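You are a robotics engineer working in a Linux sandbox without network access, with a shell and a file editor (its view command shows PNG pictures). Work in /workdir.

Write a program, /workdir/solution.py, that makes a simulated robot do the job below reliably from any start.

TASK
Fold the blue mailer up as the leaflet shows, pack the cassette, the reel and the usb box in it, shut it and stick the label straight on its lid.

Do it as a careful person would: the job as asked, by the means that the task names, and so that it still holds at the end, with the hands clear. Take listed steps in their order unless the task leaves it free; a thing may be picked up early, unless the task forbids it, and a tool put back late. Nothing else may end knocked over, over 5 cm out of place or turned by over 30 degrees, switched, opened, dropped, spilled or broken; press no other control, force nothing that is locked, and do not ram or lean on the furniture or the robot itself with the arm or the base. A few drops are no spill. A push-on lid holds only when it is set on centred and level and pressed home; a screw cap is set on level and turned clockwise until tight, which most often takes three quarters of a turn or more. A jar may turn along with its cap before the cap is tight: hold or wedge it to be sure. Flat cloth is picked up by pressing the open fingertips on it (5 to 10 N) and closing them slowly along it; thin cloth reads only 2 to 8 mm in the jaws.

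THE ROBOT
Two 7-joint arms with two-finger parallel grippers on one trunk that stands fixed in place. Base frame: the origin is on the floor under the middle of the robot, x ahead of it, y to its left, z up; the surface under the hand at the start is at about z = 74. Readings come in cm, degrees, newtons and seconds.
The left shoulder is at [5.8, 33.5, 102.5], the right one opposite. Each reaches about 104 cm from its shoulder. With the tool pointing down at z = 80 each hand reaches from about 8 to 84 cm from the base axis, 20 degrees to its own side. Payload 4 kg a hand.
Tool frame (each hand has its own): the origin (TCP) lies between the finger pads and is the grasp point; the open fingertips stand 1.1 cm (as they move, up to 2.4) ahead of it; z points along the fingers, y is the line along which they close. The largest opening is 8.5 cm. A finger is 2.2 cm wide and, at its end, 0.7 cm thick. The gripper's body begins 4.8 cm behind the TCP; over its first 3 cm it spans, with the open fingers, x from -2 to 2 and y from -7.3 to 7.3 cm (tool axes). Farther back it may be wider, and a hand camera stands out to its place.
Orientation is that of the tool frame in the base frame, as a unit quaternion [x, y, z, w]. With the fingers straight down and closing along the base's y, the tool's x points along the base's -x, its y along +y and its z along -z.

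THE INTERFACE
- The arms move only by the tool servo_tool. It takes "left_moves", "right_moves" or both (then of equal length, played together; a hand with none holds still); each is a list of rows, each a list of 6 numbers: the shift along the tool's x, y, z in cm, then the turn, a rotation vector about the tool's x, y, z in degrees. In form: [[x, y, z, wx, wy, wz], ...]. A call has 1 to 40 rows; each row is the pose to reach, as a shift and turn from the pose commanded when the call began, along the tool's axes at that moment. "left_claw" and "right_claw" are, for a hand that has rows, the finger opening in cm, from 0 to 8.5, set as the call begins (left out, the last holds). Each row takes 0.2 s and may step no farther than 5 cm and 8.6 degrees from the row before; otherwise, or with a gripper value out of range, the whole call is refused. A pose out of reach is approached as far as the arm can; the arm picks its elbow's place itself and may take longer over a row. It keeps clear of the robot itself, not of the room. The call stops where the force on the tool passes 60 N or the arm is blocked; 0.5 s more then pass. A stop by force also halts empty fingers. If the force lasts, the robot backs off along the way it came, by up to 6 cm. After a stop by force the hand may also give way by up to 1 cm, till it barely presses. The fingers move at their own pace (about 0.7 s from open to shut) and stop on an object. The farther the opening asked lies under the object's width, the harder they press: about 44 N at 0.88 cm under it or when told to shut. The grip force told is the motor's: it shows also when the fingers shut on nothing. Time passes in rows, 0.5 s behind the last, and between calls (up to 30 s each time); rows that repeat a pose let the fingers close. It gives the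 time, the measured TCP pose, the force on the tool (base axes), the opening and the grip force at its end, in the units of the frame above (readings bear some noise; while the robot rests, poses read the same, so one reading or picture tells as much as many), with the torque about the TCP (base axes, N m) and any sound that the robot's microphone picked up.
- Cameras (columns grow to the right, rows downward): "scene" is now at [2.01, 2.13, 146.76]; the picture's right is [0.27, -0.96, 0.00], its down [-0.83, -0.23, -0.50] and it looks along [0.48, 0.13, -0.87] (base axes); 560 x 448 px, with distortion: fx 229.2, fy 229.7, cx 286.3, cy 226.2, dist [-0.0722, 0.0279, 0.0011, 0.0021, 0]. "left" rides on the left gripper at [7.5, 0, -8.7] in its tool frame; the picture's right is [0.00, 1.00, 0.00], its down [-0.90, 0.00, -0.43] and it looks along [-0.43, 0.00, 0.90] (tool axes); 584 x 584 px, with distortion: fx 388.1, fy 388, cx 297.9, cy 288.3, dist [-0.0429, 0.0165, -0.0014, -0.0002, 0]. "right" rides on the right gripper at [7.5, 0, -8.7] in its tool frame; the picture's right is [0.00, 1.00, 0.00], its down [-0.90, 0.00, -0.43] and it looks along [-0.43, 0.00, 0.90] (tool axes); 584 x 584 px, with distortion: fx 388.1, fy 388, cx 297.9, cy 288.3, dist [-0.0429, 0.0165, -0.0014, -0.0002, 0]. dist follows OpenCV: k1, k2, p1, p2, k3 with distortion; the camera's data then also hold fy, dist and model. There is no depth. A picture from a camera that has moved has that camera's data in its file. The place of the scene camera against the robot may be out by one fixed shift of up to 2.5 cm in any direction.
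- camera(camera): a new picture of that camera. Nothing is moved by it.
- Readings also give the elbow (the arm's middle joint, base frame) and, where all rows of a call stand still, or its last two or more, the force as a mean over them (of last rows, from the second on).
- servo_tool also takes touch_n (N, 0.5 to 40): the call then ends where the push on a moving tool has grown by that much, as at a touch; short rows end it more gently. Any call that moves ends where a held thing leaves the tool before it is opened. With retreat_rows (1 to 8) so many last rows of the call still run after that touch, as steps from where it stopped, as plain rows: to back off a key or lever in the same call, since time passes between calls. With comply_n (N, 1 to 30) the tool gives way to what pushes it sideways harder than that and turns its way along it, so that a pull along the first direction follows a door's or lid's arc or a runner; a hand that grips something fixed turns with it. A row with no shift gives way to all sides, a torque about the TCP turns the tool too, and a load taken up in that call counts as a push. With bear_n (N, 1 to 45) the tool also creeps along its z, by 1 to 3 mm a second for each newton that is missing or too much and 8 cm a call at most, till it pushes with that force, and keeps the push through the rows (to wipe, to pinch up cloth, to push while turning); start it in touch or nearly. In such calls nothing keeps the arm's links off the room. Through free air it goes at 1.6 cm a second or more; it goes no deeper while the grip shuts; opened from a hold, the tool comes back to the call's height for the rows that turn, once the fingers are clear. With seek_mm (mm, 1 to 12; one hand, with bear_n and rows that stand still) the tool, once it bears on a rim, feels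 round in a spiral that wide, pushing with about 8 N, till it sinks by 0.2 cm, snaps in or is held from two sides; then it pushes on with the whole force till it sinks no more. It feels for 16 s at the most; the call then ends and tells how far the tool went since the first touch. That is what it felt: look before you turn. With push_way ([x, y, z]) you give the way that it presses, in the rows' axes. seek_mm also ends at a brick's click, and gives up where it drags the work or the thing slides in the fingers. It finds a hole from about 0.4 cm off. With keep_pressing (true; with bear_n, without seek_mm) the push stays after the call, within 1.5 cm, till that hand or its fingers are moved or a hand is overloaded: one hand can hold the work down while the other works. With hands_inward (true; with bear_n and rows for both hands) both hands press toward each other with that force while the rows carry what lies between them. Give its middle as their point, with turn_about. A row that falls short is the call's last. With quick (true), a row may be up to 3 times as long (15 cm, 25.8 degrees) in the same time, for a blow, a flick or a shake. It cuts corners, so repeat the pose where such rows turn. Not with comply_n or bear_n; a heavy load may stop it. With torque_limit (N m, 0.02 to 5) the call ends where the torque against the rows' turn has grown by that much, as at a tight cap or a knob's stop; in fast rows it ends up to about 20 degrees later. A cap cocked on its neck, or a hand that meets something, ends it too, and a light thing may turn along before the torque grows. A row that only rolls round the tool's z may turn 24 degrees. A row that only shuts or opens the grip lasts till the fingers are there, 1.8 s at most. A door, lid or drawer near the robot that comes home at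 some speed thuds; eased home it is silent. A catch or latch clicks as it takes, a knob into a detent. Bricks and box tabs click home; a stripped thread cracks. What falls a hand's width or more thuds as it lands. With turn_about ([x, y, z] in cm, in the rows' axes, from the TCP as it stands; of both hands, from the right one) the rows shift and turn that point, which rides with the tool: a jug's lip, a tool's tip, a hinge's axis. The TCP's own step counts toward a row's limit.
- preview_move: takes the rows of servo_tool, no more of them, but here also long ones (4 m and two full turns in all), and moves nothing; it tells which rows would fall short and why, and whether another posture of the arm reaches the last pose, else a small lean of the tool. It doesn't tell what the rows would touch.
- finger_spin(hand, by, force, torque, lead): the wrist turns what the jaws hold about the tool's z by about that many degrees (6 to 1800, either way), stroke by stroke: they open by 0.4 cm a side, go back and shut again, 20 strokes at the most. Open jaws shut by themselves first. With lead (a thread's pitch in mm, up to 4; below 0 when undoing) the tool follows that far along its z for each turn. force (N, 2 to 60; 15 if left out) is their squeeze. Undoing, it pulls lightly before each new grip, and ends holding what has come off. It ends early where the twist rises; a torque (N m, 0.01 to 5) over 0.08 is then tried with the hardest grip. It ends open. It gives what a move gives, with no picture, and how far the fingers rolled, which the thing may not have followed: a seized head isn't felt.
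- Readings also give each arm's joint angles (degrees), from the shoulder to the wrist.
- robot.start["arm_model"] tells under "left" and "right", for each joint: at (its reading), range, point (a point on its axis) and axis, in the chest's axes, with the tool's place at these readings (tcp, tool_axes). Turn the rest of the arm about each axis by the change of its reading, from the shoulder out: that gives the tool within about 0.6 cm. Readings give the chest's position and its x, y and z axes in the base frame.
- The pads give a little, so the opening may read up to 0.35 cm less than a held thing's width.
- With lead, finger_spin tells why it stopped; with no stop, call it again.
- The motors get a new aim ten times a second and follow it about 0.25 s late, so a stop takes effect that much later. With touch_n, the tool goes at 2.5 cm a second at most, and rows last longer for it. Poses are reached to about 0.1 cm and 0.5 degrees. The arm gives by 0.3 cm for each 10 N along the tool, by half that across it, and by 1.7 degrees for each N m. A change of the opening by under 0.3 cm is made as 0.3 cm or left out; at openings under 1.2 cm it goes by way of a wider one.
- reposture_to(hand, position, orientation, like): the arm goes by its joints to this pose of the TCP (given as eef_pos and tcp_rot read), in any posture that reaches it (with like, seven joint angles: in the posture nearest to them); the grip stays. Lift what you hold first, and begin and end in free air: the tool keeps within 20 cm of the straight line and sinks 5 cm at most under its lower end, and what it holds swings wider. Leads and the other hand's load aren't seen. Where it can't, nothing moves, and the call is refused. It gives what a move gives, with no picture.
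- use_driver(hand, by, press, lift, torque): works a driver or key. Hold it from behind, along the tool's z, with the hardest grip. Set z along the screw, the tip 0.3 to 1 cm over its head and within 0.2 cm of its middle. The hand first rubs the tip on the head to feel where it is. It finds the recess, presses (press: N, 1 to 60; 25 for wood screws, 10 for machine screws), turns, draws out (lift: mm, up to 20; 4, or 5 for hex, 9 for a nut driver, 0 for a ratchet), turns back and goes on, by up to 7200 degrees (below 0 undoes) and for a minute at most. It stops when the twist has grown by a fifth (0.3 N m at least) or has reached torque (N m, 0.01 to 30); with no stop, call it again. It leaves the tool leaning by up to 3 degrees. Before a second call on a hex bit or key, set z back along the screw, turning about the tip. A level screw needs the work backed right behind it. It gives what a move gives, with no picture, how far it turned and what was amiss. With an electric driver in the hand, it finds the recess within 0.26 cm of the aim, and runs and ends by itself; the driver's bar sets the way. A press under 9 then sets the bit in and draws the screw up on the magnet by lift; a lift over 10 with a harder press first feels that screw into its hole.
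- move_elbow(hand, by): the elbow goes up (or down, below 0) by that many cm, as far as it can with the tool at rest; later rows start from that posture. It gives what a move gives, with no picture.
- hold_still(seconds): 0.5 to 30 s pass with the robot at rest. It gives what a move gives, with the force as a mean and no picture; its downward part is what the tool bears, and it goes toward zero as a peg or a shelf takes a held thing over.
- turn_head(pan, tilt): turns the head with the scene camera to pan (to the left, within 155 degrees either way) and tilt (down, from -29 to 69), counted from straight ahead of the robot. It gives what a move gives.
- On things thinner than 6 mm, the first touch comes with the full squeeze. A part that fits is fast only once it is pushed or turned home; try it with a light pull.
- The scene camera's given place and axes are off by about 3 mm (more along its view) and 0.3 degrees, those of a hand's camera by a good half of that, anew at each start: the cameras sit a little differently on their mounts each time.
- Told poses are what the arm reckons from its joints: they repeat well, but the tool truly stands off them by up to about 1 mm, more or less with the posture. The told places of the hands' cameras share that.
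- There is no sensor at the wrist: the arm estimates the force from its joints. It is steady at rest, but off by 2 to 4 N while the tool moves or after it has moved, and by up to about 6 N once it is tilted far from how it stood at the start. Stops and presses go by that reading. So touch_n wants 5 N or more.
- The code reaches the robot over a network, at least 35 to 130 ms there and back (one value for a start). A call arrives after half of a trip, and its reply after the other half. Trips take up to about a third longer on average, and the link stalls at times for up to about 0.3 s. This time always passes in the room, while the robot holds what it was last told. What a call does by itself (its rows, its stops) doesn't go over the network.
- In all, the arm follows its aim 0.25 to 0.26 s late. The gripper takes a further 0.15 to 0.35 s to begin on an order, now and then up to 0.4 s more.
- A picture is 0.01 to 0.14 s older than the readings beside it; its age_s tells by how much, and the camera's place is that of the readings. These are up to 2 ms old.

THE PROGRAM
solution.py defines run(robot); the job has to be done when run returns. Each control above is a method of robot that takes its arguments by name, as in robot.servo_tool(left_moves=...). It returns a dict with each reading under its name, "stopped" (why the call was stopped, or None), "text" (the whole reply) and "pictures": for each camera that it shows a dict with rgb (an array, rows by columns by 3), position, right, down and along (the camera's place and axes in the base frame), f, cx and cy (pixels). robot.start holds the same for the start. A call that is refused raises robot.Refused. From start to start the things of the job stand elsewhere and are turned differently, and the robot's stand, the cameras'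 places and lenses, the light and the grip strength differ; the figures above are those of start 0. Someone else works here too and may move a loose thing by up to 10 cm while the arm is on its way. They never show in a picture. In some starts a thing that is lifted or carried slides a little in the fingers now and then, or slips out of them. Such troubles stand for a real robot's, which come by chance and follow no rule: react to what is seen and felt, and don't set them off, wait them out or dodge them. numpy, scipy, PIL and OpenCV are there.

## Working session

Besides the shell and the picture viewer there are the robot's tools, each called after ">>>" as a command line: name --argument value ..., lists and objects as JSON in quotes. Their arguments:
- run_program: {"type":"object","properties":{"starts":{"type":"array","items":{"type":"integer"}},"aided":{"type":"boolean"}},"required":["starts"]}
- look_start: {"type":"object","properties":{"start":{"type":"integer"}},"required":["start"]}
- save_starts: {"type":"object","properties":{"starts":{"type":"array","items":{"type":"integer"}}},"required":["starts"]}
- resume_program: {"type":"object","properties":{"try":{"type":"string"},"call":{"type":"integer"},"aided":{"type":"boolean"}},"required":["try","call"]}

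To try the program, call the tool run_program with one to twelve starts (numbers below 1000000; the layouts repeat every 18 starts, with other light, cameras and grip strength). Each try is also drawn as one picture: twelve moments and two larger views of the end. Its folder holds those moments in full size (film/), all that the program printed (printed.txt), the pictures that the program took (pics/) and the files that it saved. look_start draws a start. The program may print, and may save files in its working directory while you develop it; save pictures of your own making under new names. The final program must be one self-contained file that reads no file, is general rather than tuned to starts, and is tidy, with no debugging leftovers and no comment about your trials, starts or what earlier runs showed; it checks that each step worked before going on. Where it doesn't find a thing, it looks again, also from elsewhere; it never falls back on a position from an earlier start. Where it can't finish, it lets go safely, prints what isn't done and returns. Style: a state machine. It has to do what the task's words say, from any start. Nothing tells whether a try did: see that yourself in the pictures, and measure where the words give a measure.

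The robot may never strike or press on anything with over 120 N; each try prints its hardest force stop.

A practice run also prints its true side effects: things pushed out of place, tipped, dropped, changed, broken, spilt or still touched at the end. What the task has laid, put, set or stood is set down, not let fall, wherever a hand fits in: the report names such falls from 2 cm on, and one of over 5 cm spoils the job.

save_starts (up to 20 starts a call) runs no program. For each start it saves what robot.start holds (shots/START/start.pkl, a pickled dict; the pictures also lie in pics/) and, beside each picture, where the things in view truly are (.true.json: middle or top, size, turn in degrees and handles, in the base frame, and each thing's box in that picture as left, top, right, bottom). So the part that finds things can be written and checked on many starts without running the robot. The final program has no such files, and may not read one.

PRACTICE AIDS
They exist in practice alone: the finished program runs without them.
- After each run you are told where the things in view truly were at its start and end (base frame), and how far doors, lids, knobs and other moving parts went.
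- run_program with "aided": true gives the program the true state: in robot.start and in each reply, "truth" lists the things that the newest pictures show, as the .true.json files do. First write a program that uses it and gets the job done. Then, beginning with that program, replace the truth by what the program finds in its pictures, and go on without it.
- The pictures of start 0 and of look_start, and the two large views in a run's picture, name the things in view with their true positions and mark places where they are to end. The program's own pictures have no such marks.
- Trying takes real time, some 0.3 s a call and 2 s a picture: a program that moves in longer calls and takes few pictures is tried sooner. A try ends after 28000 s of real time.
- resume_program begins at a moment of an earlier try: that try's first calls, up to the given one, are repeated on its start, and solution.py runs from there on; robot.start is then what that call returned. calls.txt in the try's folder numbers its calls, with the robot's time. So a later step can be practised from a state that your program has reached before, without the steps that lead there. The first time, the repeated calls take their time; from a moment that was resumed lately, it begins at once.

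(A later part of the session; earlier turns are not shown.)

```bash
cd /workdir/src; cat d_sight.py e_table.py
```

```text
class View:
    """One picture, with its camera and the balls that stand for the arms at that moment."""

    def __init__(self, camera, picture, balls, trims):
        self.camera, self.balls, self.trims = camera, balls, trims
        self.rgb = cv2.GaussianBlur(picture['rgb'].astype(np.float32), (0, 0), 0.6)
        red, blue = self.rgb[..., 0], self.rgb[..., 2]
        self.blue = np.clip(((blue - red) / (blue + red + 25) - 0.15) / 0.2, 0, 1)
        self.dark = -np.log(self.rgb.mean(2) + 25)
        self.told = vec(*picture['position'])
        self.axes = np.array([picture['right'], picture['down'], picture['along']], float).T
        self.focal = vec(picture['f'], picture.get('fy', picture['f']))
        self.middle = vec(picture['cx'], picture['cy'])
        self.dist = picture.get('dist', [0] * 5)

    @property
    def eye(self):
        return self.told + self.axes @ self.trims[self.camera][:3]

    def rays(self, points):
        d = (points - self.eye) @ (self.axes @ turn(self.trims[self.camera][3:6], 1))
        return np.clip(d[..., :2] / np.maximum(d[..., 2:], 0.1), -2, 2)

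    def pixels(self, points):
        x, y = np.moveaxis(self.rays(points), -1, 0)
        k1, k2, p1, p2, k3 = self.dist
        r = x * x + y * y
        bent = np.stack([x * k + 2 * p1 * x * y + p2 * (r + 2 * x * x), y * k + p1 * (r + 2 * y * y) + 2 * p2 * x * y], -1)
        return bent * self.focal + self.middle

    def shows(self, points):
        """Which points lie in the picture with no part of the robot before them."""
        uv = self.pixels(points)
        inside = ((uv > 5) & (uv < vec(*self.blue.shape[::-1]) - 6)).all(-1)
        if self.camera != 'scene':
            inside &= self.rays(points)[..., 1] < 0.06
        d, c = points - self.eye, self.balls[:, :3] - self.eye
        length = np.linalg.norm(d, axis=-1, keepdims=True)
        along = d / length @ c.T
        nearest = np.clip(along, 0, length)
        return inside & ((c * c).sum(1) - 2 * along * nearest + nearest ** 2 > self.balls[:, 3] ** 2).all(-1)

    def plan(self, image, grid):
        """The image as it falls on these points."""
        return sample(image, self.pixels(grid))


def sample(image, uv):
    if not uv.size:
        return np.zeros(uv.shape[:-1] + image.shape[2:])
    flat = uv.reshape(-1, uv.shape[-2], 2).astype(np.float32)
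    parts = [cv2.remap(image, flat[k:k + 30000], None, cv2.INTER_LINEAR) for k in range(0, len(flat), 30000)]
    return np.concatenate(parts).reshape(uv.shape[:-1] + image.shape[2:])


def along_outline(outline, spacing):
    """Evenly spread points of a convex outline and the outward normals there."""
    points, normals = [], []
    for a, b in zip(outline, np.roll(outline, -1, 0)):
        n = max(1, round(np.linalg.norm(b - a) / spacing))
        normal = unit((b[1] - a[1], a[0] - b[0]))
        points += [a + (b - a) * (k + 0.5) / n for k in range(n)]
        normals += [normal * np.sign(normal @ (a - outline.mean(0)))] * n
    return np.array(points), np.array(normals)


def depth_in(outline, points):
    """How far points lie inside a convex outline (below 0: outside)."""
    at, normals = along_outline(outline, 1e3)
    return ((at * normals).sum(1) - points[..., :2] @ normals.T).min(-1)


def mailer_edges():
    """Points along all the panels' borders: panel, place, outward normal, and the crease they lie on ('' for none)."""
    rows = []
    for k, (name, (_, _, _, outline)) in enumerate(PANELS.items()):
        for p, n in zip(*along_outline(outline, 0.8)):
            crease = ''
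            for part, (parent, _, _, shape) in PANELS.items():
                if (parent == name or part == PANELS[name][0]) and depth_in(shape, p + 0.15 * n) > 0:
                    crease = part if parent == name else name
            rows.append((k, (*p, 0), (*n, 0), crease))
    return tuple(map(np.array, zip(*rows)))


EDGE_PANEL, EDGE_AT, EDGE_OUT, EDGE_CREASE = mailer_edges()


def covered(frames, eye, points, slack):
    """Whether a panel lies on the way from the eye to each point, at least this far before it."""
    hit = np.zeros(len(points), bool)
    length = np.linalg.norm(points - eye, axis=1)
    for (R, t), (_, _, _, outline) in zip(zip(*frames), PANELS.values()):
        a, d = (eye - t) @ R, (points - eye) @ R
        k = (CARD / 2 - a[2]) / np.where(abs(d[:, 2]) < 1e-6, 1e-6, d[:, 2])
        hit |= (k > 0) & ((1 - k) * length > slack) & (depth_in(outline, a + k[:, None] * d) > -0.12)
    return hit


class Contour:
    """The edges of the mailer that a view should show."""

    def __init__(self, mailer, view):
        self.view = view
        frames = mailer.frames()
        R = frames[0][EDGE_PANEL]
        turned = lambda v: np.einsum('nij,nj->ni', R, v)
        middle = turned(EDGE_AT + (0, 0, CARD / 2)) + frames[1][EDGE_PANEL]
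        sight = middle - view.eye
        reach = np.linalg.norm(sight, axis=1)
        tangent = turned(np.cross(UP, EDGE_OUT))
        across = np.cross(tangent, sight / reach[:, None])
        size = np.linalg.norm(across, axis=1)
        across *= (np.sign((across * turned(EDGE_OUT)).sum(1)) / np.maximum(size, 1e-6))[:, None]
        face = CARD / 2 * (1 + np.sign((across * R[:, :, 2]).sum(1)))
        points = middle + (face - CARD / 2)[:, None] * R[:, :, 2]
        bent = np.array([not c or abs(mailer.folds[c]) > 35 for c in EDGE_CREASE])
        rim = ~covered(frames, view.eye, points + 0.45 * across, -1e3)
        keep = (size > 0.25) & (bent | rim) & view.shows(points) & ~covered(frames, view.eye, points + 0.15 * across, 0.7)
        self.panel, self.local = EDGE_PANEL[keep], (EDGE_AT + face[:, None] * UP)[keep]
        self.points, self.across, self.rim, self.size = points[keep], across[keep], rim[keep], size[keep]
        self.uv = view.pixels(self.points)
        step = (view.pixels(self.points + 0.1 * self.across) - self.uv) * 10
        line = view.pixels(self.points + 0.1 * tangent[keep]) - self.uv
        normal = line[:, ::-1] * (1, -1) / np.linalg.norm(line, axis=1, keepdims=True)
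        scale = (step * normal).sum(1)
        self.normal, self.scale = normal * np.sign(scale)[:, None], abs(scale)

    def shifts(self, mailer):
        """How far, in cm across the line of sight, each edge point would move with the mailer standing so."""
        R, t = mailer.frames()
        uv = self.view.pixels(np.einsum('nij,nj->ni', R[self.panel], self.local) + t[self.panel])
        return ((uv - self.uv) * self.normal).sum(1) / self.scale + self.view.trims[self.view.camera][6]

    def measure(self, reach):
        """Where the picture has each edge, in cm outward, and how much that counts."""
        pitch = 0.12 if self.view.camera == 'scene' else 0.05
        n, side = round(reach / pitch), 5
        s = np.arange(-n - side, n + side + 1) * pitch
        uv = self.uv[:, None] + s[:, None] * (self.normal * self.scale[:, None])[:, None]
        rgb, blue = sample(self.view.rgb, uv), sample(self.view.blue, uv)
        at = lambda a, k: a[:, side + k:a.shape[1] - side + k]
        slope = np.linalg.norm(rgb[:, 3:] - rgb[:, :-3], axis=2)
        before, here, after = (slope[:, side - 2 + k:side - 1 + k + 2 * n] + slope[:, side - 1 + k:side + k + 2 * n] for k in (-1, 0, 1))
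        contrast = np.linalg.norm(at(rgb, 3) - at(rgb, -3), axis=2) / (np.maximum(at(rgb, 3), at(rgb, -3)).max(2) + 30)
        inner = np.maximum(at(blue, -side), at(blue, -3))
        worth = np.where(self.rim[:, None], 1 - at(blue, side), 0.4) * inner * np.clip(contrast / 0.3, 0, 1) ** 2
        worth *= (here >= before) & (here > after)
        places = s[side:-side] + pitch * np.clip((after - before) / (4 * here - 2 * before - 2 * after + 1e-6), -0.5, 0.5)
        best = (worth * np.exp(-0.5 * (places / (0.6 * reach)) ** 2)).argmax(1)
        rows = np.arange(len(best))
        return places[rows, best], worth[rows, best] * self.size


def fit_mailer(views, mailer, loose, spread=(1.0, 1.0, 3.0), calibrate=False):
    """Fits the mailer's place and the folds named in loose (name: spread) to the edges in the views.

    With calibrate, the cameras' trims are fitted too. Returns the mailer and the share of its outline that was found."""
    trims = views[0].trims
    cameras = sorted({v.camera for v in views}) if calibrate else []
    first = np.concatenate([(mailer.x, mailer.y, mailer.yaw), [mailer.folds[n] for n in loose], np.zeros(7 * len(cameras))])
    sigma = np.concatenate([spread, list(loose.values()), *[TRIM_SPREAD[c] for c in cameras]])
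    x = np.concatenate([first[:3 + len(loose)], *[trims[c] for c in cameras]])

    def state(x):
        trims.update(zip(cameras, x[3 + len(loose):].reshape(-1, 7)))
        return Mailer(*x[:3], {**mailer.folds, **dict(zip(loose, x[3:]))})
    for reach in (1.6, 1.2, 0.8, 0.6, 0.45, 0.35):
        contours = [Contour(state(x), v) for v in views]
        found, worth = map(np.concatenate, zip(*[c.measure(reach) for c in contours]))
        rim = np.concatenate([c.rim for c in contours])
        noise = np.concatenate([np.full(len(c.rim), 0.5 if c.view.camera == 'scene' else 0.3) for c in contours])
        shifts = lambda m: np.concatenate([c.shifts(m) for c in contours])
        now = shifts(state(x))
        J = np.array([(shifts(state(x + 0.01 * e)) - now) / 0.01 for e in np.eye(len(x))]).T
        dx = np.zeros(len(x))
        for _ in range(5):
            miss = found - now - J @ dx
            w = worth * (rim | (reach < 1)) / noise ** 2 / (1 + (miss / (0.35 * reach)) ** 2)
            dx = np.linalg.solve(J.T * w @ J + np.diag(sigma ** -2.0), J.T @ (w * (found - now)) + (first - x) / sigma ** 2)
        x = x + dx
    return state(x), float(np.mean(((worth > 0.15) & (abs(miss) < 0.25))[rim])) if rim.any() else 0.0


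def search_mailer(view, mailer, xs, ys, yaws, margin):
    """The place among these at which the mailer's outline best parts blue from not blue."""
    best = -np.inf, mailer
    shifts = np.stack(np.meshgrid(xs - mailer.x, ys - mailer.y, [0.0], indexing='ij'), -1).reshape(-1, 1, 3)
    for yaw in yaws:
        c = Contour(Mailer(mailer.x, mailer.y, yaw, mailer.folds), view)
        some = np.flatnonzero(c.rim)[::2]
        if len(some) > 10:
            inner, outer = (view.plan(view.blue, c.points[some] + k * c.across[some] + shifts) for k in (-margin, margin))
            score = (inner - outer).mean(1)
            if score.max() > best[0]:
                dx, dy, _ = shifts[score.argmax(), 0]
                best = score.max(), Mailer(mailer.x + dx, mailer.y + dy, yaw, mailer.folds)
    return best[1]


def agreement(views, mailer):
    """How well the edges in the views bear out the mailer standing so."""
    total = 0
    for contour in (Contour(mailer, view) for view in views):
        found, worth = contour.measure(0.8)
        apart = np.linalg.norm(contour.uv[:, None] - contour.uv, axis=2) / contour.scale
        crowd = np.exp(-(apart / 0.6) ** 2).sum(1)
        total += ((worth * np.exp(-(found / 0.6) ** 2) - np.where(contour.rim, 0.35, 0.04)) / crowd).sum()
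    return total


def find_mailer(views, before, expected, fixed):
    """The mailer as the views show it, after a step that may have moved it and should have given the expected folds."""
    def best(tries, likeliest):
        return max(tries, key=lambda m: agreement(views, m) + (m is likeliest))

    def fit(m):
        loose = {name: 12.0 if name in expected else 4.0 for name, fold in m.folds.items() if name in expected or (abs(fold) > 3 and name not in fixed)}
        return fit_mailer(views, m, loose)
    mailer = before.folded(expected)
    for reach in 5, 16:
        steps = np.linspace(-reach, reach, 21)
        near = search_mailer(views[0], mailer, mailer.x + steps, mailer.y + steps, mailer.yaw + 3 * steps[::1 + (reach < 10)], reach / 8)
        mailer = best([mailer, fit_mailer(views, near, {})[0]], mailer)
        if expected:
            part = lambda k: mailer.folded({name: before.folds[name] + k * (a - before.folds[name]) for name, a in expected.items()})
            mailer = best([mailer, *map(part, np.arange(0, 1, 0.06))], mailer)
        mailer, share = fit(mailer)
        for name, a in expected.items():
            angles = np.arange(min(a, before.folds[name]) - 12, max(a, before.folds[name]) + 24, 6)
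            other_way = best([mailer] + [mailer.folded({name: angle}) for angle in angles], mailer)
            if other_way is not mailer:
                mailer, share = fit(other_way)
        if share > 0.6:
            return mailer
    raise Failed('the mailer was not found')


TRIM_SPREAD = {'scene': (1.5, 1.5, 1.5, 0.3, 0.3, 0.3, 0.1), **{h: (0.17, 0.17, 0.25, 0.17, 0.17, 0.17, 0.03) for h in SIDE}}


CELL = 0.5
GRID = np.stack(np.meshgrid(np.arange(12, 102, CELL), np.arange(-68, 60, CELL), [TABLE], indexing='ij'), -1)[:, :, 0]


def disc(radius):
    n = 2 * round(radius / CELL) + 1
    return cv2.getStructuringElement(cv2.MORPH_ELLIPSE, (n, n))


def morph(mask, how, radius):
    return cv2.morphologyEx(mask.astype(np.uint8), how, disc(radius)) > 0


def rectangle(length, width):
    return np.array([(-1, -1), (1, -1), (1, 1), (-1, 1)]) * (length / 2, width / 2)


ITEM_HEIGHT = 1.6
ITEMS = {'usb box': rectangle(8.0, 4.2), 'cassette': rectangle(7.4, 5.2),
         'reel': np.array([2.7 * heading(a)[:2] for a in range(0, 360, 20)])}
# For each item: the mix of colours in which its print stands out, and where on its top that lies.
PRINTS = {'usb box': ((1, -1, 0), lambda x, y: y > 0.9),
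          'cassette': ((1, 1, 0), lambda x, y: (abs(x) < 3.1) & (abs(y + 1.1) < 1) | (np.hypot(abs(x) - 1.25, y - 1.15) < 0.7)),
          'reel': ((-1, 0, 0), lambda x, y: abs(np.hypot(x, y) - 1.5) < 0.6)}
SEEN, SURE = 0.4, 0.47
LABEL = rectangle(10.0, 9.1)
LABEL_HEIGHT = 7.5
FEEDER = rectangle(12.0, 14.2) + (0, 2.5)


def edge_map(view, patch, blur):
    """The edges that a view shows on a level patch: their doubled direction, with a length from 0 to 1."""
    soft = cv2.GaussianBlur(np.sqrt(view.plan(view.rgb, patch)), (0, 0), blur)
    gx, gy = (cv2.Sobel(soft, cv2.CV_32F, *d) * blur for d in ((1, 0), (0, 1)))
    form = np.stack([(gx * gx - gy * gy).sum(2), 2 * (gx * gy).sum(2)], -1)
    size = np.linalg.norm(form, axis=2, keepdims=True) + 1e-6
    seen = cv2.resize(view.shows(patch[::8, ::8]).astype(np.float32), soft.shape[:2])[..., None]
    peak = cv2.dilate(size, np.ones((5, 5), np.uint8))[..., None]
    return form / (peak + 6) * (peak / (peak + 100)) ** 0.25 * seen


def fit_slab(views, outline, thickness, near, reach, yaws):
    """Where about this point of its top face a slab best lies on the views' edges: middle, turn and score."""
    at, out = (np.c_[a, np.zeros(len(a))] for a in along_outline(outline, 0.6))
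    size = reach + 3 + np.linalg.norm(outline, axis=1).max()
    span = np.arange(-size, size, 0.1)
    patch = np.stack(np.meshgrid(span, span, [0.0]), -1)[:, :, 0] + near
    middle, yaw = np.zeros(3), 0
    for blur, half, step, turns in ((2.0, reach, 0.3, yaws), (1.0, min(reach, 0.9), 0.1, range(-5, 6)), (1.0, 0.1, 0.033, np.arange(-1, 1.1, 0.25))):
        maps = [edge_map(view, patch, blur) for view in views]
        offsets = np.arange(-half, half + 1e-6, step)
        places = middle + np.stack(np.meshgrid(offsets, offsets, [0.0]), -1).reshape(-1, 3)
        best = []
        for a in yaw + np.asarray(turns, float):
            R, score = turn(UP, a), 0
            nx, ny, _ = (normals := out @ R.T).T
            for view, edges in zip(views, maps):
                read = lambda points: sample(edges, ((places[:, None] + points)[..., :2] + size) / 0.1)
                along = lambda e: np.maximum(e[..., 0] * (nx * nx - ny * ny) + e[..., 1] * 2 * nx * ny, 0)
                top = at @ R.T
                back = (view.eye - near - middle - top) * thickness / (view.eye[2] - near[2] + thickness)
                rim = top + back * ((back * normals).sum(1, keepdims=True) > 0)
                score += (0.75 * along(read(rim)) + 0.25 * along(read(top)) - 0.5 * along(read(rim + (0.3 + 0.3 * blur) * normals))).mean(1)
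            best.append((score.max() / len(views), a, score.argmax()))
        score, yaw, k = max(best)
        middle = places[k]
    return near + middle, yaw, float(score)


def fit_label(view, ground, middle, yaw):
    """Where about this place the label best stands out from its ground, an image of how dark or blue the view is: middle, turn and score."""
    at, out = (np.c_[a, np.zeros(len(a))] for a in along_outline(LABEL, 0.6))

    def contrast(places, a, margin):
        inner, outer = (view.plan(ground, places[:, None] + (at + k * out) @ turn(UP, a).T) for k in (-margin, margin))
        return (outer - inner).mean(1)
    for margin, reach, turns in (0.45, 4, range(-44, 45, 4)), (0.15, 0.6, range(-5, 6)), (0.06, 0.2, np.arange(-1.5, 1.6, 0.25)):
        steps = np.linspace(-reach, reach, 21)
        places = middle + np.stack(np.meshgrid(steps, steps, [0.0]), -1).reshape(-1, 3)
        scores = np.array([contrast(places, yaw + a, 0.55 if view.camera == 'scene' else margin) for a in turns])
        i, k = np.unravel_index(scores.argmax(), scores.shape)
        middle, yaw = places[k], yaw + turns[i]
    return middle, yaw, float(contrast(middle[None], yaw, 0.5)[0])


def footprint(mailer):
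    """Which points of the table the flat blank covers."""
    R, t = mailer.frame()
    return np.any([depth_in(outline, (GRID - t) @ R) > -0.3 for *_, outline in PANELS.values()], 0)


def points_in(outline):
    span = np.arange(-10, 10, 0.2)
    points = np.stack(np.meshgrid(span, span, [0.0]), -1).reshape(-1, 3)
    return points[depth_in(outline, points) > 0.25]


def fit_item(views, name, near, reach):
    """Where about this point an item lies: its middle and turn, and how well the last view shows its outline and print there."""
    outline, (mix, mark), view = ITEMS[name], PRINTS[name], views[-1]
    middle, yaw, score = fit_slab(views, outline, ITEM_HEIGHT, near, reach, [0] if name == 'reel' else range(0, 180, 6))
    if len(views) > 1:
        score = fit_slab([view], outline, ITEM_HEIGHT, middle, 0.3, [yaw])[2]
    points = points_in(outline)
    top = middle + points @ turn(UP, yaw).T
    tone = view.plan(view.rgb, top) @ mix
    likeness = max(np.mean((tone - tone.mean()) * m) / m.std() for m in (mark(*points.T[:2]), mark(*-points.T[:2]))) / (tone.std() + 0.5)
    return middle, yaw, score + 0.2 * likeness - 0.5 * view.plan(view.blue, top).mean()


def hidden(mailer, eye, top):
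    """How much of the ground about this point the mailer hides from an eye."""
    return covered(mailer.frames(), eye, top + 2 * np.c_[ITEMS['reel'], np.zeros(len(ITEMS['reel']))], 0).mean()


class Table:
    """The table's borders and the large things on it, found around the flat blank."""

    def __init__(self, view, mailer):
        blank = footprint(mailer)
        self.around = morph(blank, cv2.MORPH_DILATE, 5) & ~morph(blank, cv2.MORPH_DILATE, 1.5)
        bare, blue, dim = self.colours(view)
        x, y = GRID[..., 0], GRID[..., 1]
        top = morph(bare, cv2.MORPH_OPEN, 1) | blank
        self.near = x[np.argmax(top[:, abs(y[0] - mailer.y) < 30].mean(1) > 0.5), 0] + 1
        self.right = y[0, np.argmax(top[(x[:, 0] > self.near) & (x[:, 0] < self.near + 40)].mean(0) > 0.5)] + 0.3
        fence = blue & (dim > 0.3) & ~blank
        self.far = x[np.argmax(fence[:, (y[0] > self.right + 2) & (y[0] < self.right + 40)].mean(1) > 0.6), 0] - 0.3
        self.inside = (x > self.near + 1) & (x < self.far - 1.2) & (y > self.right + 0.5)
        taken = morph(morph(morph(~bare & ~(blank & blue) & self.inside, cv2.MORPH_OPEN, 0.5), cv2.MORPH_CLOSE, 1), cv2.MORPH_OPEN, 1)
        _, part, stats, _ = cv2.connectedComponentsWithStats(taken.astype(np.uint8))
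        self.large = taken & ((stats[part, 4] * CELL ** 2 > 170) | (stats[part, 0] + stats[part, 2] == len(y[0])))
        label = self.label_place(view)
        if label:
            feeder = depth_in(FEEDER, (GRID - label[0]) @ turn(UP, label[1])) > 0
            self.large |= feeder | (taken & np.isin(part, part[feeder]) & (y > y[feeder].min()))

    def places(self):
        """Where the mailer is best worked on: flat, and once its right side is done."""
        left, x = GRID[self.large][:, 1].min(), min(max(47, self.near + 14.5), self.far - 29.6)
        y = ramp(x, (44, 47), (-3, -1))
        return Mailer(x, min(y, left - 28.5), -88), Mailer(max(min(47.5, x + 1), self.near + 9.5), min(y, left - 35), -90)

    def colours(self, view, level=GRID, leeway=0.6):
        """Where the view shows bare table, where blue, and how much dimmer than the table it is."""
        tone, blue = np.log(view.plan(view.rgb, level) + 8), view.plan(view.blue, level) > 0.7
        change = np.median(np.log(view.plan(view.rgb, GRID)[self.around] + 8), 0) - tone
        paler, dim = change @ (-1, 1, 0), change[..., 1]
        gap = np.percentile(paler[(paler > 0.04) & (dim < 0.5) & ~blue], 25)
        return (paler < leeway * gap) & (dim < 0.9) & ~blue, blue, dim

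    def label_place(self, view):
        """The middle and turn of the label, a white patch with the feeder's dark top behind it, or None."""
        level = GRID + LABEL_HEIGHT * UP
        _, blue, dim = self.colours(view, level)
        paper, dark = (~blue & (dim < 0.35)).astype(np.float32), ((dim > 0.6) & view.shows(level)).astype(np.float32)
        score = cv2.blur(paper, (15, 15)) * np.roll(cv2.blur(dark, (19, 7)), -13, 0)
        score[~self.inside | (GRID[..., 0] > self.far - 20) | (GRID[..., 1] < 10)] = 0
        fits = []
        for _ in range(3):
            near = level.reshape(-1, 3)[score.argmax()]
            fits.append(fit_label(view, view.dark, near, -90))
            score[np.linalg.norm(level - near, axis=2) < 7] = 0
        middle, yaw, score = max(fits, key=lambda fit: fit[2])
        return (middle, yaw) if score > 0.4 and paper[np.linalg.norm(level - middle, axis=2) < 4].mean() > 0.4 else None

    def spots(self, view, mailer, least):
        """The places on the right hand's side where small things lie, the plainest first."""
        bare, blue, dim = self.colours(view, leeway=0.47)
        odd = (~bare | (dim > 0.7)) & ~morph(morph(blue, cv2.MORPH_OPEN, 1), cv2.MORPH_DILATE, 0.5) & self.inside & (GRID[..., 0] < self.far - 3) & (GRID[..., 1] < 10)
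        small = morph(morph(odd, cv2.MORPH_CLOSE, 1.5), cv2.MORPH_OPEN, 1) & ~morph(self.large, cv2.MORPH_DILATE, 2)
        if mailer.folds['back'] > 45:
            small[small] = ~covered(mailer.frames(), view.eye, GRID[small], -1e3)
        mass, spots = cv2.GaussianBlur(small.astype(np.float32), (0, 0), 1.8 / CELL), []
        while mass.max() > least and len(spots) < 7:
            spots.append(GRID.reshape(-1, 3)[mass.argmax()])
            mass[np.linalg.norm(GRID - spots[-1], axis=2) < 5.5] = 0
        return spots
```

```bash
cd /workdir/src; cat f_plan.py g_body.py
```

```text
def blank_gaps(zones=()):
    """For points in the mailer's frame, on a grid 0.25 cm fine: how far they lie outside the flat blank and these zones."""
    free = np.ones((480, 480), np.uint8)
    for outline in [panel[3] for panel in PANELS.values()] + list(zones):
        cv2.fillPoly(free, [np.round(outline * 4 + 240).astype(np.int32)], 0)
    return (cv2.distanceTransform(free, cv2.DIST_L2, 5) - cv2.distanceTransform(1 - free, cv2.DIST_L2, 5)) / 4


PIVOT = vec(0, 5.5, 0)
NOOK = vec(15.1, 7.05, 0)
NOOKS = [NOOK * (a, b, 1) for a in (-1, 1) for b in (-1, 1)]
SWEPT = blank_gaps([rectangle(4, 4.4) + nook[:2] for nook in NOOKS])
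WORKED = blank_gaps([rectangle(66, 8.5) + (0, 0.75), rectangle(36, 20), rectangle(17, 9) + (15, 25), rectangle(18, 6) + (0, -14)])
AROUND_BOX = rectangle(37, 20) + (0, 2)


def gaps(shape, path, points):
    """How near each point comes to the blank along a path, given as rows of the pivot's x and y and the yaw."""
    a = np.radians(path[:, 2:])
    dx, dy = points[:, 0] - path[:, :1], points[:, 1] - path[:, 1:2]
    local = np.stack([np.cos(a) * dx + np.sin(a) * dy, np.cos(a) * dy - np.sin(a) * dx], -1) + PIVOT[:2]
    i, j = np.moveaxis(np.clip(np.round(local * 4).astype(int) + 240, 0, 479), -1, 0)
    return shape[j, i].min(0)


def work_gaps(places, points):
    """How far points lie from where the hands work, on the flat blank at the first place and on the box at the second."""
    R, t = places[1].frame()
    return np.minimum(gaps(WORKED, pivot_of(places[0])[None], points), -depth_in(AROUND_BOX, (points[:, :2] - t[:2]) @ R[:2, :2]))


def pivot_of(mailer):
    return vec(*mailer.point(*PIVOT)[:2], mailer.yaw)


def mailer_at(pivot):
    return Mailer(*(pivot[:2] - (turn(UP, pivot[2]) @ PIVOT)[:2]), pivot[2])


def rim_of(name, middle, yaw):
    """Points along an item's border as it lies on the table."""
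    return along_outline(ITEMS[name], 1.0)[0] @ turn(UP, yaw)[:2, :2].T + middle[:2]


def best_fits(fits):
    """For each item the best of these fits (name, middle, turn, score) that does not lie on a better one of another item."""
    best = {}
    for name, middle, yaw, score in sorted(fits, key=lambda fit: -fit[3]):
        body = middle + points_in(ITEMS[name]) @ turn(UP, yaw).T
        if score > SEEN and name not in best and all(depth_in(ITEMS[n], (body - m) @ turn(UP, a)).max() < 0.4 for n, (m, a, _) in best.items()):
            best[name] = middle, yaw, score
    return best


def rides(mailer, middle):
    """Whether an item lies on the middle of the flat blank, where it goes along with it."""
    R, t = mailer.frame()
    return depth_in(rectangle(10, 32) + (0, 8), (middle - t) @ R) > 0


def stroke(path):
    """The nook for the right hand (the left takes the opposite one) with which the hands get farthest along a path, and how far."""
    best = 0, NOOK
    c, s = np.cos(np.radians(path[:, 2])), np.sin(np.radians(path[:, 2]))
    for nook in NOOKS:
        good, ys = True, []
        for hand, side in SIDE.items():
            X, Y, _ = side * nook - PIVOT
            x, y = path[:, 0] + c * X - s * Y, path[:, 1] + s * X + c * Y
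            span = np.array([5.8 - x, -33.5 * side - y])
            camera = wrap(path[:, 2] - 90 * side * np.sign(nook[1]), 90 * side)
            good &= (abs(np.hypot(*span) - 49.2) < 22.3) & (twist(hand, span, camera) < 178) & (abs(camera - 90 * side) < 118)
            ys.append(y)
        good &= ys[0] - ys[1] > 8
        best = max(best, (int(np.argmin(np.r_[good, False])), nook), key=lambda pair: pair[0])
    return best


def plan_slide(mailer, goal, table, items):
    """A path that shifts, turns and shifts the flat blank to the goal, and the items that lie in its way."""
    start, end = pivot_of(mailer), pivot_of(goal)
    fence = np.c_[np.full(80, table.far), table.right + np.arange(80)]
    fixed = np.vstack([GRID[table.large & ~morph(table.large, cv2.MORPH_ERODE, 0.5)][::2, :2], fence])
    room = np.minimum(gaps(SWEPT, np.array([start, end]), fixed) - 0.3, 1.0)
    spots = [start[:2], end[:2]] + [(x, y) for x in np.arange(table.near + 16, table.far - 20, 2) for y in np.arange(table.right + 18, 12, 2)]
    angle = wrap(end[2] - start[2])
    plans = []
    for spot in spots:
        for by in [angle] + [angle - math.copysign(360, angle)] * int(abs(angle) > 100):
            corners = [start, vec(*spot, start[2]), vec(*spot, start[2] + by), vec(*end[:2], start[2] + by)]
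            legs = [np.linspace(a, b, math.ceil(np.linalg.norm((b - a) * (1, 1, 0.4)) / 1.2) + 1)[1:] for a, b in zip(corners, corners[1:])]
            path = np.vstack([start, *legs])
            done = strokes = 0
            while done < len(path) - 1 and strokes < 4:
                done, strokes = done + max(stroke(path[done:])[0] - 1, 0), strokes + 1
            if done == len(path) - 1:
                hit = [name for name, item in items.items() if gaps(SWEPT, path, rim_of(name, *item)).min() < 0.8 and not rides(mailer, item[0])]
                plans.append((len(path) + 15 * strokes + 25 * len(hit) + 300 * (room - gaps(SWEPT, path, fixed)).clip(0).max(), path, hit))
    if not plans:
        raise Failed('no way was found to turn the blank')
    return min(plans, key=lambda plan: plan[0])[1:]


def parking_places(name, path, places, table, items):
    """The middles and turns with which an item lies out of the way of this path, the best first: those clear of the work too."""
    points, blank = GRID[table.inside], mailer_at(path[0])
    room = np.min([gaps(SWEPT, path[::2], points), points[:, 1] - table.right + 0.3]
                  + [-depth_in(ITEMS[n], (points - middle) @ turn(UP, yaw)) - 1.2 for n, (middle, yaw) in items.items() if n != name], 0)
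    both, found = np.zeros((*GRID.shape[:2], 2), np.float32), []
    both[table.inside] = np.c_[room, work_gaps(places, points) + 0.3].clip(max=2)
    for yaw in 0, 90:
        size = np.ceil(abs(ITEMS[name] @ turn(UP, yaw)[:2, :2].T).max(0) / CELL).astype(int)
        free, work = np.moveaxis(cv2.erode(both, np.ones(2 * size - 1, np.uint8)), -1, 0)
        good = (free >= 1) & (GRID[..., 0] < table.far - 6) & (GRID[..., 1] < places[0].y)
        score = np.minimum(free, work) - 0.02 * np.linalg.norm(GRID - items[name][0], axis=2)
        found += [(s, middle + ITEM_HEIGHT * UP, yaw) for s, middle in zip(score[good], GRID[good])]
    found = [place[1:] for place in sorted(found, key=lambda place: -place[0])[:6000:3]]
    aboard = [blank.point(0, y, ITEM_HEIGHT + CARD) for y in (0, 10, 20)] if len(path) > 1 else []
    return found + [(p, yaw) for p in aboard for yaw in (0, 90) if all(np.linalg.norm(p - middle) > 9 for middle, _ in items.values())]


def clearance(pose, opening, solids):
    """The least gap between a gripper and solids given as (middle, yaw, half sizes)."""
    balls = gripper_balls(pose, opening)
    gap = lambda middle, yaw, half: np.linalg.norm((abs((balls[:, :3] - middle) @ turn(UP, yaw)) - half).clip(0), axis=1)
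    return min((gap(*solid) - balls[:, 3]).min() for solid in solids) + 0.6


def item_width(name):
    return float(np.ptp(ITEMS[name][:, 1]))


def holding(middle, yaw, pitch, roll, name):
    """The pose for the fingers on an item's long sides, with the camera at this yaw and the wrist pitched toward it."""
    R = turn(UP, yaw) @ tool(pitch, roll, 0)
    low = vec(middle[0], middle[1], middle[2] - ITEM_HEIGHT + 0.3 + 1.1 * abs(R[2, 0]) + 3 * abs(R[2, 1]))
    return low - tip_length(item_width(name)) * R[:, 2], R


def grasp_fault(name, middle, grasp, solids):
    """How badly the right hand gets at an item with this camera yaw, pitch and roll: under 20 where it can."""
    camera, pitch, roll = grasp
    p, R = holding(middle, *grasp, name)
    span = arm_span('right', (p, R))
    gap = min(clearance((p - up * R[:, 2], R), item_width(name) + 1.8, solids) for up in (0, 4, 8))
    wound = max(0, -60 - camera, twist('right', span, camera) - 182)
    return 20 * (max(0, 0.4 - gap) + max(0, abs(np.linalg.norm(span) - 49) - 22)) + 2 * wound + abs(roll) + 0.3 * pitch + 0.02 * abs(camera - 150)


def best_grasp(name, middle, yaw, solids, pitches=(4, 11, 18, 25), rolls=(0, -7, 7), worst=30):
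    """The camera's yaw, the pitch and the roll with which the right hand best takes an item, or None."""
    cameras = range(-30, 210, 30) if name == 'reel' else (wrap(yaw, 70), wrap(yaw + 180, 70))
    grasps = [(camera, pitch, roll) for camera in cameras for pitch in pitches for roll in rolls]
    fault, grasp = min((grasp_fault(name, middle, grasp, solids), grasp) for grasp in grasps)
    return grasp if fault < worst else None


LABEL_AT = vec(2.0, 0, 6.65)


def label_grip(middle, yaw, skew, roll=0.0, out=0.0):
    """The right hand's pose, from the side, with its fingertips on the near right corner of a label that lies so."""
    L = turn(UP, yaw)
    R = L @ turn((1, 0, 0), roll) @ turn(UP, skew) @ tool(80, 0, -90)
    return middle + L @ vec(3.6, -3.4, 0) - (tip_length(0) + out) * R[:, 2], R


HOME = {hand: (vec(46, -35 * s, TABLE + 30), tool(0, 0, 130 * s)) for hand, s in SIDE.items()}
HOME_JOINTS = [-10, 15, -15, 88, 4, 77, 130]
PACKING = {'usb box': (-2.2, 0), 'cassette': (1.8, 0), 'reel': (1.6, 1)}


class Worker:
    """What the robot knows of the work, and the looks and small moves that the steps share."""

    def __init__(self, robot):
        self.hands = Hands(robot)
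        self.trims = {camera: np.zeros(7) for camera in TRIM_SPREAD}
        self.mailer = self.table = self.places = self.scene = self.held = self.lifted = self.skew = None
        self.items, self.parked, self.packed = {}, {}, []
        self.expected, self.fixed = {}, set()

    def view(self, camera):
        b = self.hands
        return View(camera, b.picture(camera), np.vstack([b.balls(hand) for hand in SIDE if hand != camera]), self.trims)

    def go_home(self):
        b = self.hands
        b.both(*[[b.raised(hand, 24)] for hand in SIDE], (0, 0))
        for hand in SIDE:
            b.reposture(hand, HOME[hand], HOME_JOINTS)
        b.settle()

    def look(self):
        """Both hands stand back, and the mailer is found again, with the folds that the step was expected to change."""
        b, M = self.hands, self.mailer
        if any(map(b.wound, SIDE)):
            self.go_home()
        flat = M.folded(self.expected).folds['back'] < 45
        poses = [viewing(hand, M.point(0, 5 * flat, 4), 36, (-4, -38 * s), 142 * s) for hand, s in SIDE.items()]
        b.both([poses[0]], [poses[1]], (0, 0), rest=1)
        b.settle()
        self.mailer = find_mailer([self.view(camera) for camera in self.trims], M, self.expected, self.fixed).folded({'base': 0})
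        self.expected = {}

    def peer(self, top, cameras):
        """The right hand's view of a place, from the first of these headings at which the box is not in the way."""
        b, solids = self.hands, self.solids(None)
        poses = [viewing('right', top, distance, (-11, lean), camera) for distance in (30, 38) for lean in (5, -12) for camera in cameras]
        p, R = min(poses, key=lambda pose: hidden(self.mailer, pose[0] + pose[1] @ CAM_AT, top) + max(0, 2 - clearance(pose, 0, solids)))
        b.go('right', b.raised('right', 28), (vec(*p[:2], max(p[2], TABLE + 28)), R), (p, R), rest=1)
        return self.view('right')

    def with_scene(self, view, top):
        return [view] if hidden(self.mailer, self.scene.eye, top) else [self.scene, view]

    def find_items(self):
        """Looks for the items that are not yet packed: from the head, then at each spot from the right hand.
        If in doubt it looks again from elsewhere, more widely, and behind the box too."""
        b, M, wanted, fits = self.hands, self.mailer, [name for name in ITEMS if name not in self.packed], []
        tops = lambda view, least: [spot + (view.eye - spot) * (1, 1, 0) / 80 + ITEM_HEIGHT * UP for spot in self.table.spots(view, M, least)]
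        sure = lambda: [middle for middle, _, score in best_fits(fits).values() if score > SURE]

        def search(spots, cameras, offsets):
            for top in spots + [middle for middle, _ in self.items.values()]:
                if len(sure()) < len(wanted) and all(np.linalg.norm(top - middle) > 3.5 for middle in sure()):
                    view = self.peer(top, cameras)
                    fits.extend((name, *fit_item(self.with_scene(view, near), name, near, 3)) for near in top + offsets for name in wanted)
            b.go('right', b.raised('right', 28))
        self.go_home()
        self.scene = self.view('scene')
        search(tops(self.scene, 0.4), (150, 110, 60, 10), np.zeros((1, 3)))
        if len(sure()) < len(wanted):
            self.go_home()
            b.turn_head(-22)
            spots = tops(self.view('scene'), 0.2)
            b.turn_head(3)
            spots += [M.point(x, y, ITEM_HEIGHT) for x in (2, 13) for y in (16, 26) if M.folds['back'] > 45]
            search(spots, (90, 40, -10, 130), 4.5 * vec((0, 0, 0), (-1, -1, 0), (-1, 1, 0), (1, -1, 0), (1, 1, 0)))
        self.items = {name: fit[:2] for name, fit in best_fits(fits).items()}

    def in_box(self, name):
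        """Whether the right hand's camera, from above, sees the item in the tray: by its looks, or by the floor that it covers."""
        b, M = self.hands, self.mailer
        pose = viewing('right', M.point(0, 0), 30, (-14, 0), 180)
        b.go('right', b.raised('right', 28), self.beside(pose, 24), pose, rest=1)
        view = self.view('right')
        b.go('right', self.beside(pose, 24))
        floor = M.point(0, 0.35, 2) + points_in(rectangle(17, 9.6)) @ M.frame()[0].T
        extra = (view.plan(view.blue, floor) < 0.3).sum() - sum(len(points_in(ITEMS[n])) * 1.5 for n in self.packed)
        return extra > 400 or max(fit_item([view], name, M.point(x, 0, CARD + k * ITEM_HEIGHT), 3)[2] for x in (-3, 3) for k in (1, 2)) > SEEN

    def solids(self, but, box=None):
        """What the right hand has to miss when it takes an item: now, or with the box standing so."""
        M = box or self.mailer
        solids = [(vec(self.table.far + 5, 0, TABLE), 0, vec(5, 200, 11.5))]
        solids += [(middle, yaw, vec(*ITEMS[name].max(0), 0)) for name, (middle, yaw) in self.items.items() if name != but]
        if box or M.folds['back'] > 45:
            solids += [(M.point(0, 0), M.yaw, vec(9.5, 5.8, 6.7)), (M.point(0, 7, 12), M.yaw, vec(13.8, 1.5, 5.5)), (M.point(0, 8, 20), M.yaw, vec(8, 1.5, 3.5))]
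        return solids

    def beside(self, pose, height):
        """A pose at this height from which the right hand passes the standing box and the fence."""
        M, (p, R) = self.mailer, pose
        x, y, _ = (p - M.point(0, 0)) @ M.frame()[0]
        p = M.point(max(x, 23), y) if M.folds['back'] > 45 else p
        p = vec(min(p[0], self.table.far - 11), p[1], TABLE + height + 2.4)
        return p, turn(UP, min(0, 160 - twist('right', arm_span('right', (p, R)), untool(R, 'right')[2]))) @ R

    def take(self, name):
        """Checks that the item still lies where it did, and grips it. Returns the grasp's pitch and extra height."""
        b, width = self.hands, item_width(name)
        for looked in False, True:
            middle, yaw = self.items[name]
            grasp = best_grasp(name, middle, yaw, self.solids(name))
            if not grasp:
                raise Failed(f'the {name} lies out of the fingers\' reach')
            p, R = holding(middle, *grasp, name)
            if not looked:
                high = vec(*p[:2], TABLE + 26), R
                b.go('right', self.beside(b.aim['right'], 20), self.beside(high, 20), (p - 12 * R[:, 2], R), claw=width + 1.8, rest=1)
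                middle, yaw, score = fit_item(self.with_scene(self.view('right'), middle), name, middle, 0.9)
                if score < 0.3:
                    raise Failed(f'the {name} is no longer where it was')
                self.items[name] = middle, yaw
        b.go('right', (p - 10 * R[:, 2], R), (p - 3 * R[:, 2], R))
        b.go('right', (p, R), touch_n=12, step=1, rest=1)
        b.go('right', (p, R), claw=width - 0.5, rest=6)
        if not b.grips('right') or b.opening('right') > width + 0.45:
            raise Failed(f'the fingers did not get the {name}')
        self.held, self.lifted, b.carrying = (name, (p, R)), name, True
        return grasp[1], 3 * abs(R[2, 1])

    def set_down(self, pose, slack=100.0):
        """Lowers the held item to this pose, or till it bears on something no higher than the slack, and opens the fingers."""
        b, name = self.hands, self.held[0]
        b.move({'right': [pose]}, touch_n=10, step=0.7, rest=1)
        if not b.grips('right'):
            raise Failed(f'the {name} slipped out of the fingers')
        if b.aim['right'][0][2] - pose[0][2] > slack:
            raise Failed(f'the {name} met something on its way down')
        self.held, b.carrying = None, False
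        b.go('right', b.aim['right'], claw=item_width(name) + 0.8, rest=4)

    def hold(self, hand, x, y, R, force=22, brace=(0, 0), via=()):
        """Presses the shut fingers on the card at this place of the mailer's frame."""
        b, M = self.hands, self.mailer
        on = M.tip_at(x, y, CARD, R)
        b.go(hand, *via, M.tip_at(x, y, 0.9, R), on, b.pushing(hand, on, -force / 2 * UP), b.pushing(hand, on, M.way(*brace, -force)), rest=1)

    def hold_tray(self, hand):
        M, s = self.mailer, SIDE[hand]
        R = M.tool(13 * s, -1, -90 - 45 * s)
        self.hold(hand, 2.8 * s, 0.3, R, via=[M.tip_at(5 * s, -3, 15, R), M.tip_at(3 * s, -0.7, 9, R), M.tip_at(2.8 * s, 0.1, 4, R)])

    def let_go(self, hand, *via):
        p, R = self.hands.pose(hand)
        self.hands.go(hand, (p, R), (p + 1.5 * UP, R), *via)

    def leave_tray(self, hand):
        M, s, R = self.mailer, SIDE[hand], self.hands.aim[hand][1]
        self.let_go(hand, M.tip_at(3 * s, -0.7, 9, R), M.tip_at(6 * s, -3, 14, R), M.tip_at(14 * s, -4, 16, R))

    def floor(self, hand):
        """How much higher than reckoned the upright fingers, which press lightly, have met the table."""
        b = self.hands
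        return float(np.clip(b.pose(hand)[0][2] - tip_length(0) - TABLE, -0.15, 0.15)) if b.load(hand)[2] > 2 else 0.0

    def pry(self, hand, edge, inward, force, angles):
        """Pushes the fingertips against a card's edge on the table and lifts it by friction along edge(angle)."""
        b = self.hands
        p, R = edge(0)
        b.go(hand, (p - 1.5 * inward + 1.5 * UP, R), (p - inward + 0.3 * UP, R), (p - inward - 0.22 * UP, R), touch_n=18, rest=2)
        base = (self.floor(hand) - 0.05) * UP
        at = b.press(hand, b.pushing(hand, (p + base, R), -3 * UP), inward, force)
        shift = (at - p) * (1, 1, 0) + base + b.softness(hand) @ (force * inward)
        b.go(hand, *[(edge(a)[0] + shift + min(a / 60, 0.12) * inward, R) for a in angles], rest=4)

    def wall_grip(self, hand, mailer, height=3.2):
        R = mailer.tool(0, -14)
        return mailer.point(8.98 * SIDE[hand], -2.4, height) - R[:, 2] * tip_length(1), R

    def grip_wall(self, hand):
        b, M = self.hands, self.mailer
        p, R = self.wall_grip(hand, M, 9)
        b.go(hand, (p + M.way(6 * SIDE[hand], -3, 3), R), (p, R), self.wall_grip(hand, M), claw=3.2, rest=1)
        b.go(hand, b.aim[hand], claw=0.3, rest=5)
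        if not 0.5 < b.opening(hand) < 1.6:
            raise Failed(f'the {hand} hand did not get the side wall')

    def leave_wall(self, hand):
        b = self.hands
        p, R = b.aim[hand]
        b.go(hand, (p, R), claw=3, rest=2)
        b.go(hand, (p - 6 * R[:, 2], R), (p - 6 * R[:, 2] + self.mailer.way(10 * SIDE[hand], -2, 4), R))

    def off_place(self, goal, slack):
        M = self.mailer
        return max(abs(M.x - goal.x), abs(M.y - goal.y), abs(wrap(M.yaw - goal.yaw)) / 4) > slack

    def shift(self, hand, goal):
        """Takes the tray to the goal by a finished side wall."""
        b = self.hands
        self.grip_wall(hand)
        b.go(hand, self.wall_grip(hand, goal, 3.25), step=1.5, rest=1)
        self.mailer = goal
        self.leave_wall(hand)
        self.look()

    def push_back(self, goal):
        """Pushes the box square to the goal, with the open fingers on its front wall."""
        at = lambda M, y, z: M.tip_at(0, y, z, M.tool(0, -10), 8)
        M = self.mailer
        self.hands.go('right', at(M, -12, 14), at(M, -9, 9), at(M, -8, 2), claw=8)
        self.hands.go('right', at(goal, -6.9, 2), at(goal, -9, 2), at(goal, -11, 14), step=1.2)
        self.mailer = goal
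        self.look()

    def back_off(self):
        """After a trouble: puts a held item back, frees both hands and lifts them clear."""
        b = self.hands
        b.aim = {hand: b.pose(hand) for hand in SIDE}
        if self.held and b.grips('right'):
            (p, R), now = self.held[1], b.raised('right', 12)
            b.move({'right': [now, self.beside(now, 9.6), self.beside((p, R), 4), (p + 3.5 * UP, R)]}, step=3)
            self.set_down((p - UP, R))
        self.held, b.carrying = None, False
        order = sorted(SIDE, key=lambda hand: b.force(hand)[2])
        for hand in order:
            if b.grips(hand):
                b.move({hand: [b.aim[hand]]}, {hand: min(8.5, b.opening(hand) + 1.5)}, rest=4)
            p, R = b.aim[hand]
            if p[2] < TABLE + 22:
                b.move({hand: [(p - 7 * R[:, 2], R)]}, step=2)
        for hand in 2 * order:
            p, R = b.raised(hand, 26)
            b.move({hand: [(p, R)]})
            p, R = b.aim[hand]
            b.move({hand: [(vec(max(p[0], 42), -SIDE[hand] * max(-SIDE[hand] * p[1], 12), p[2]), R)]}, touch_n=15)
```

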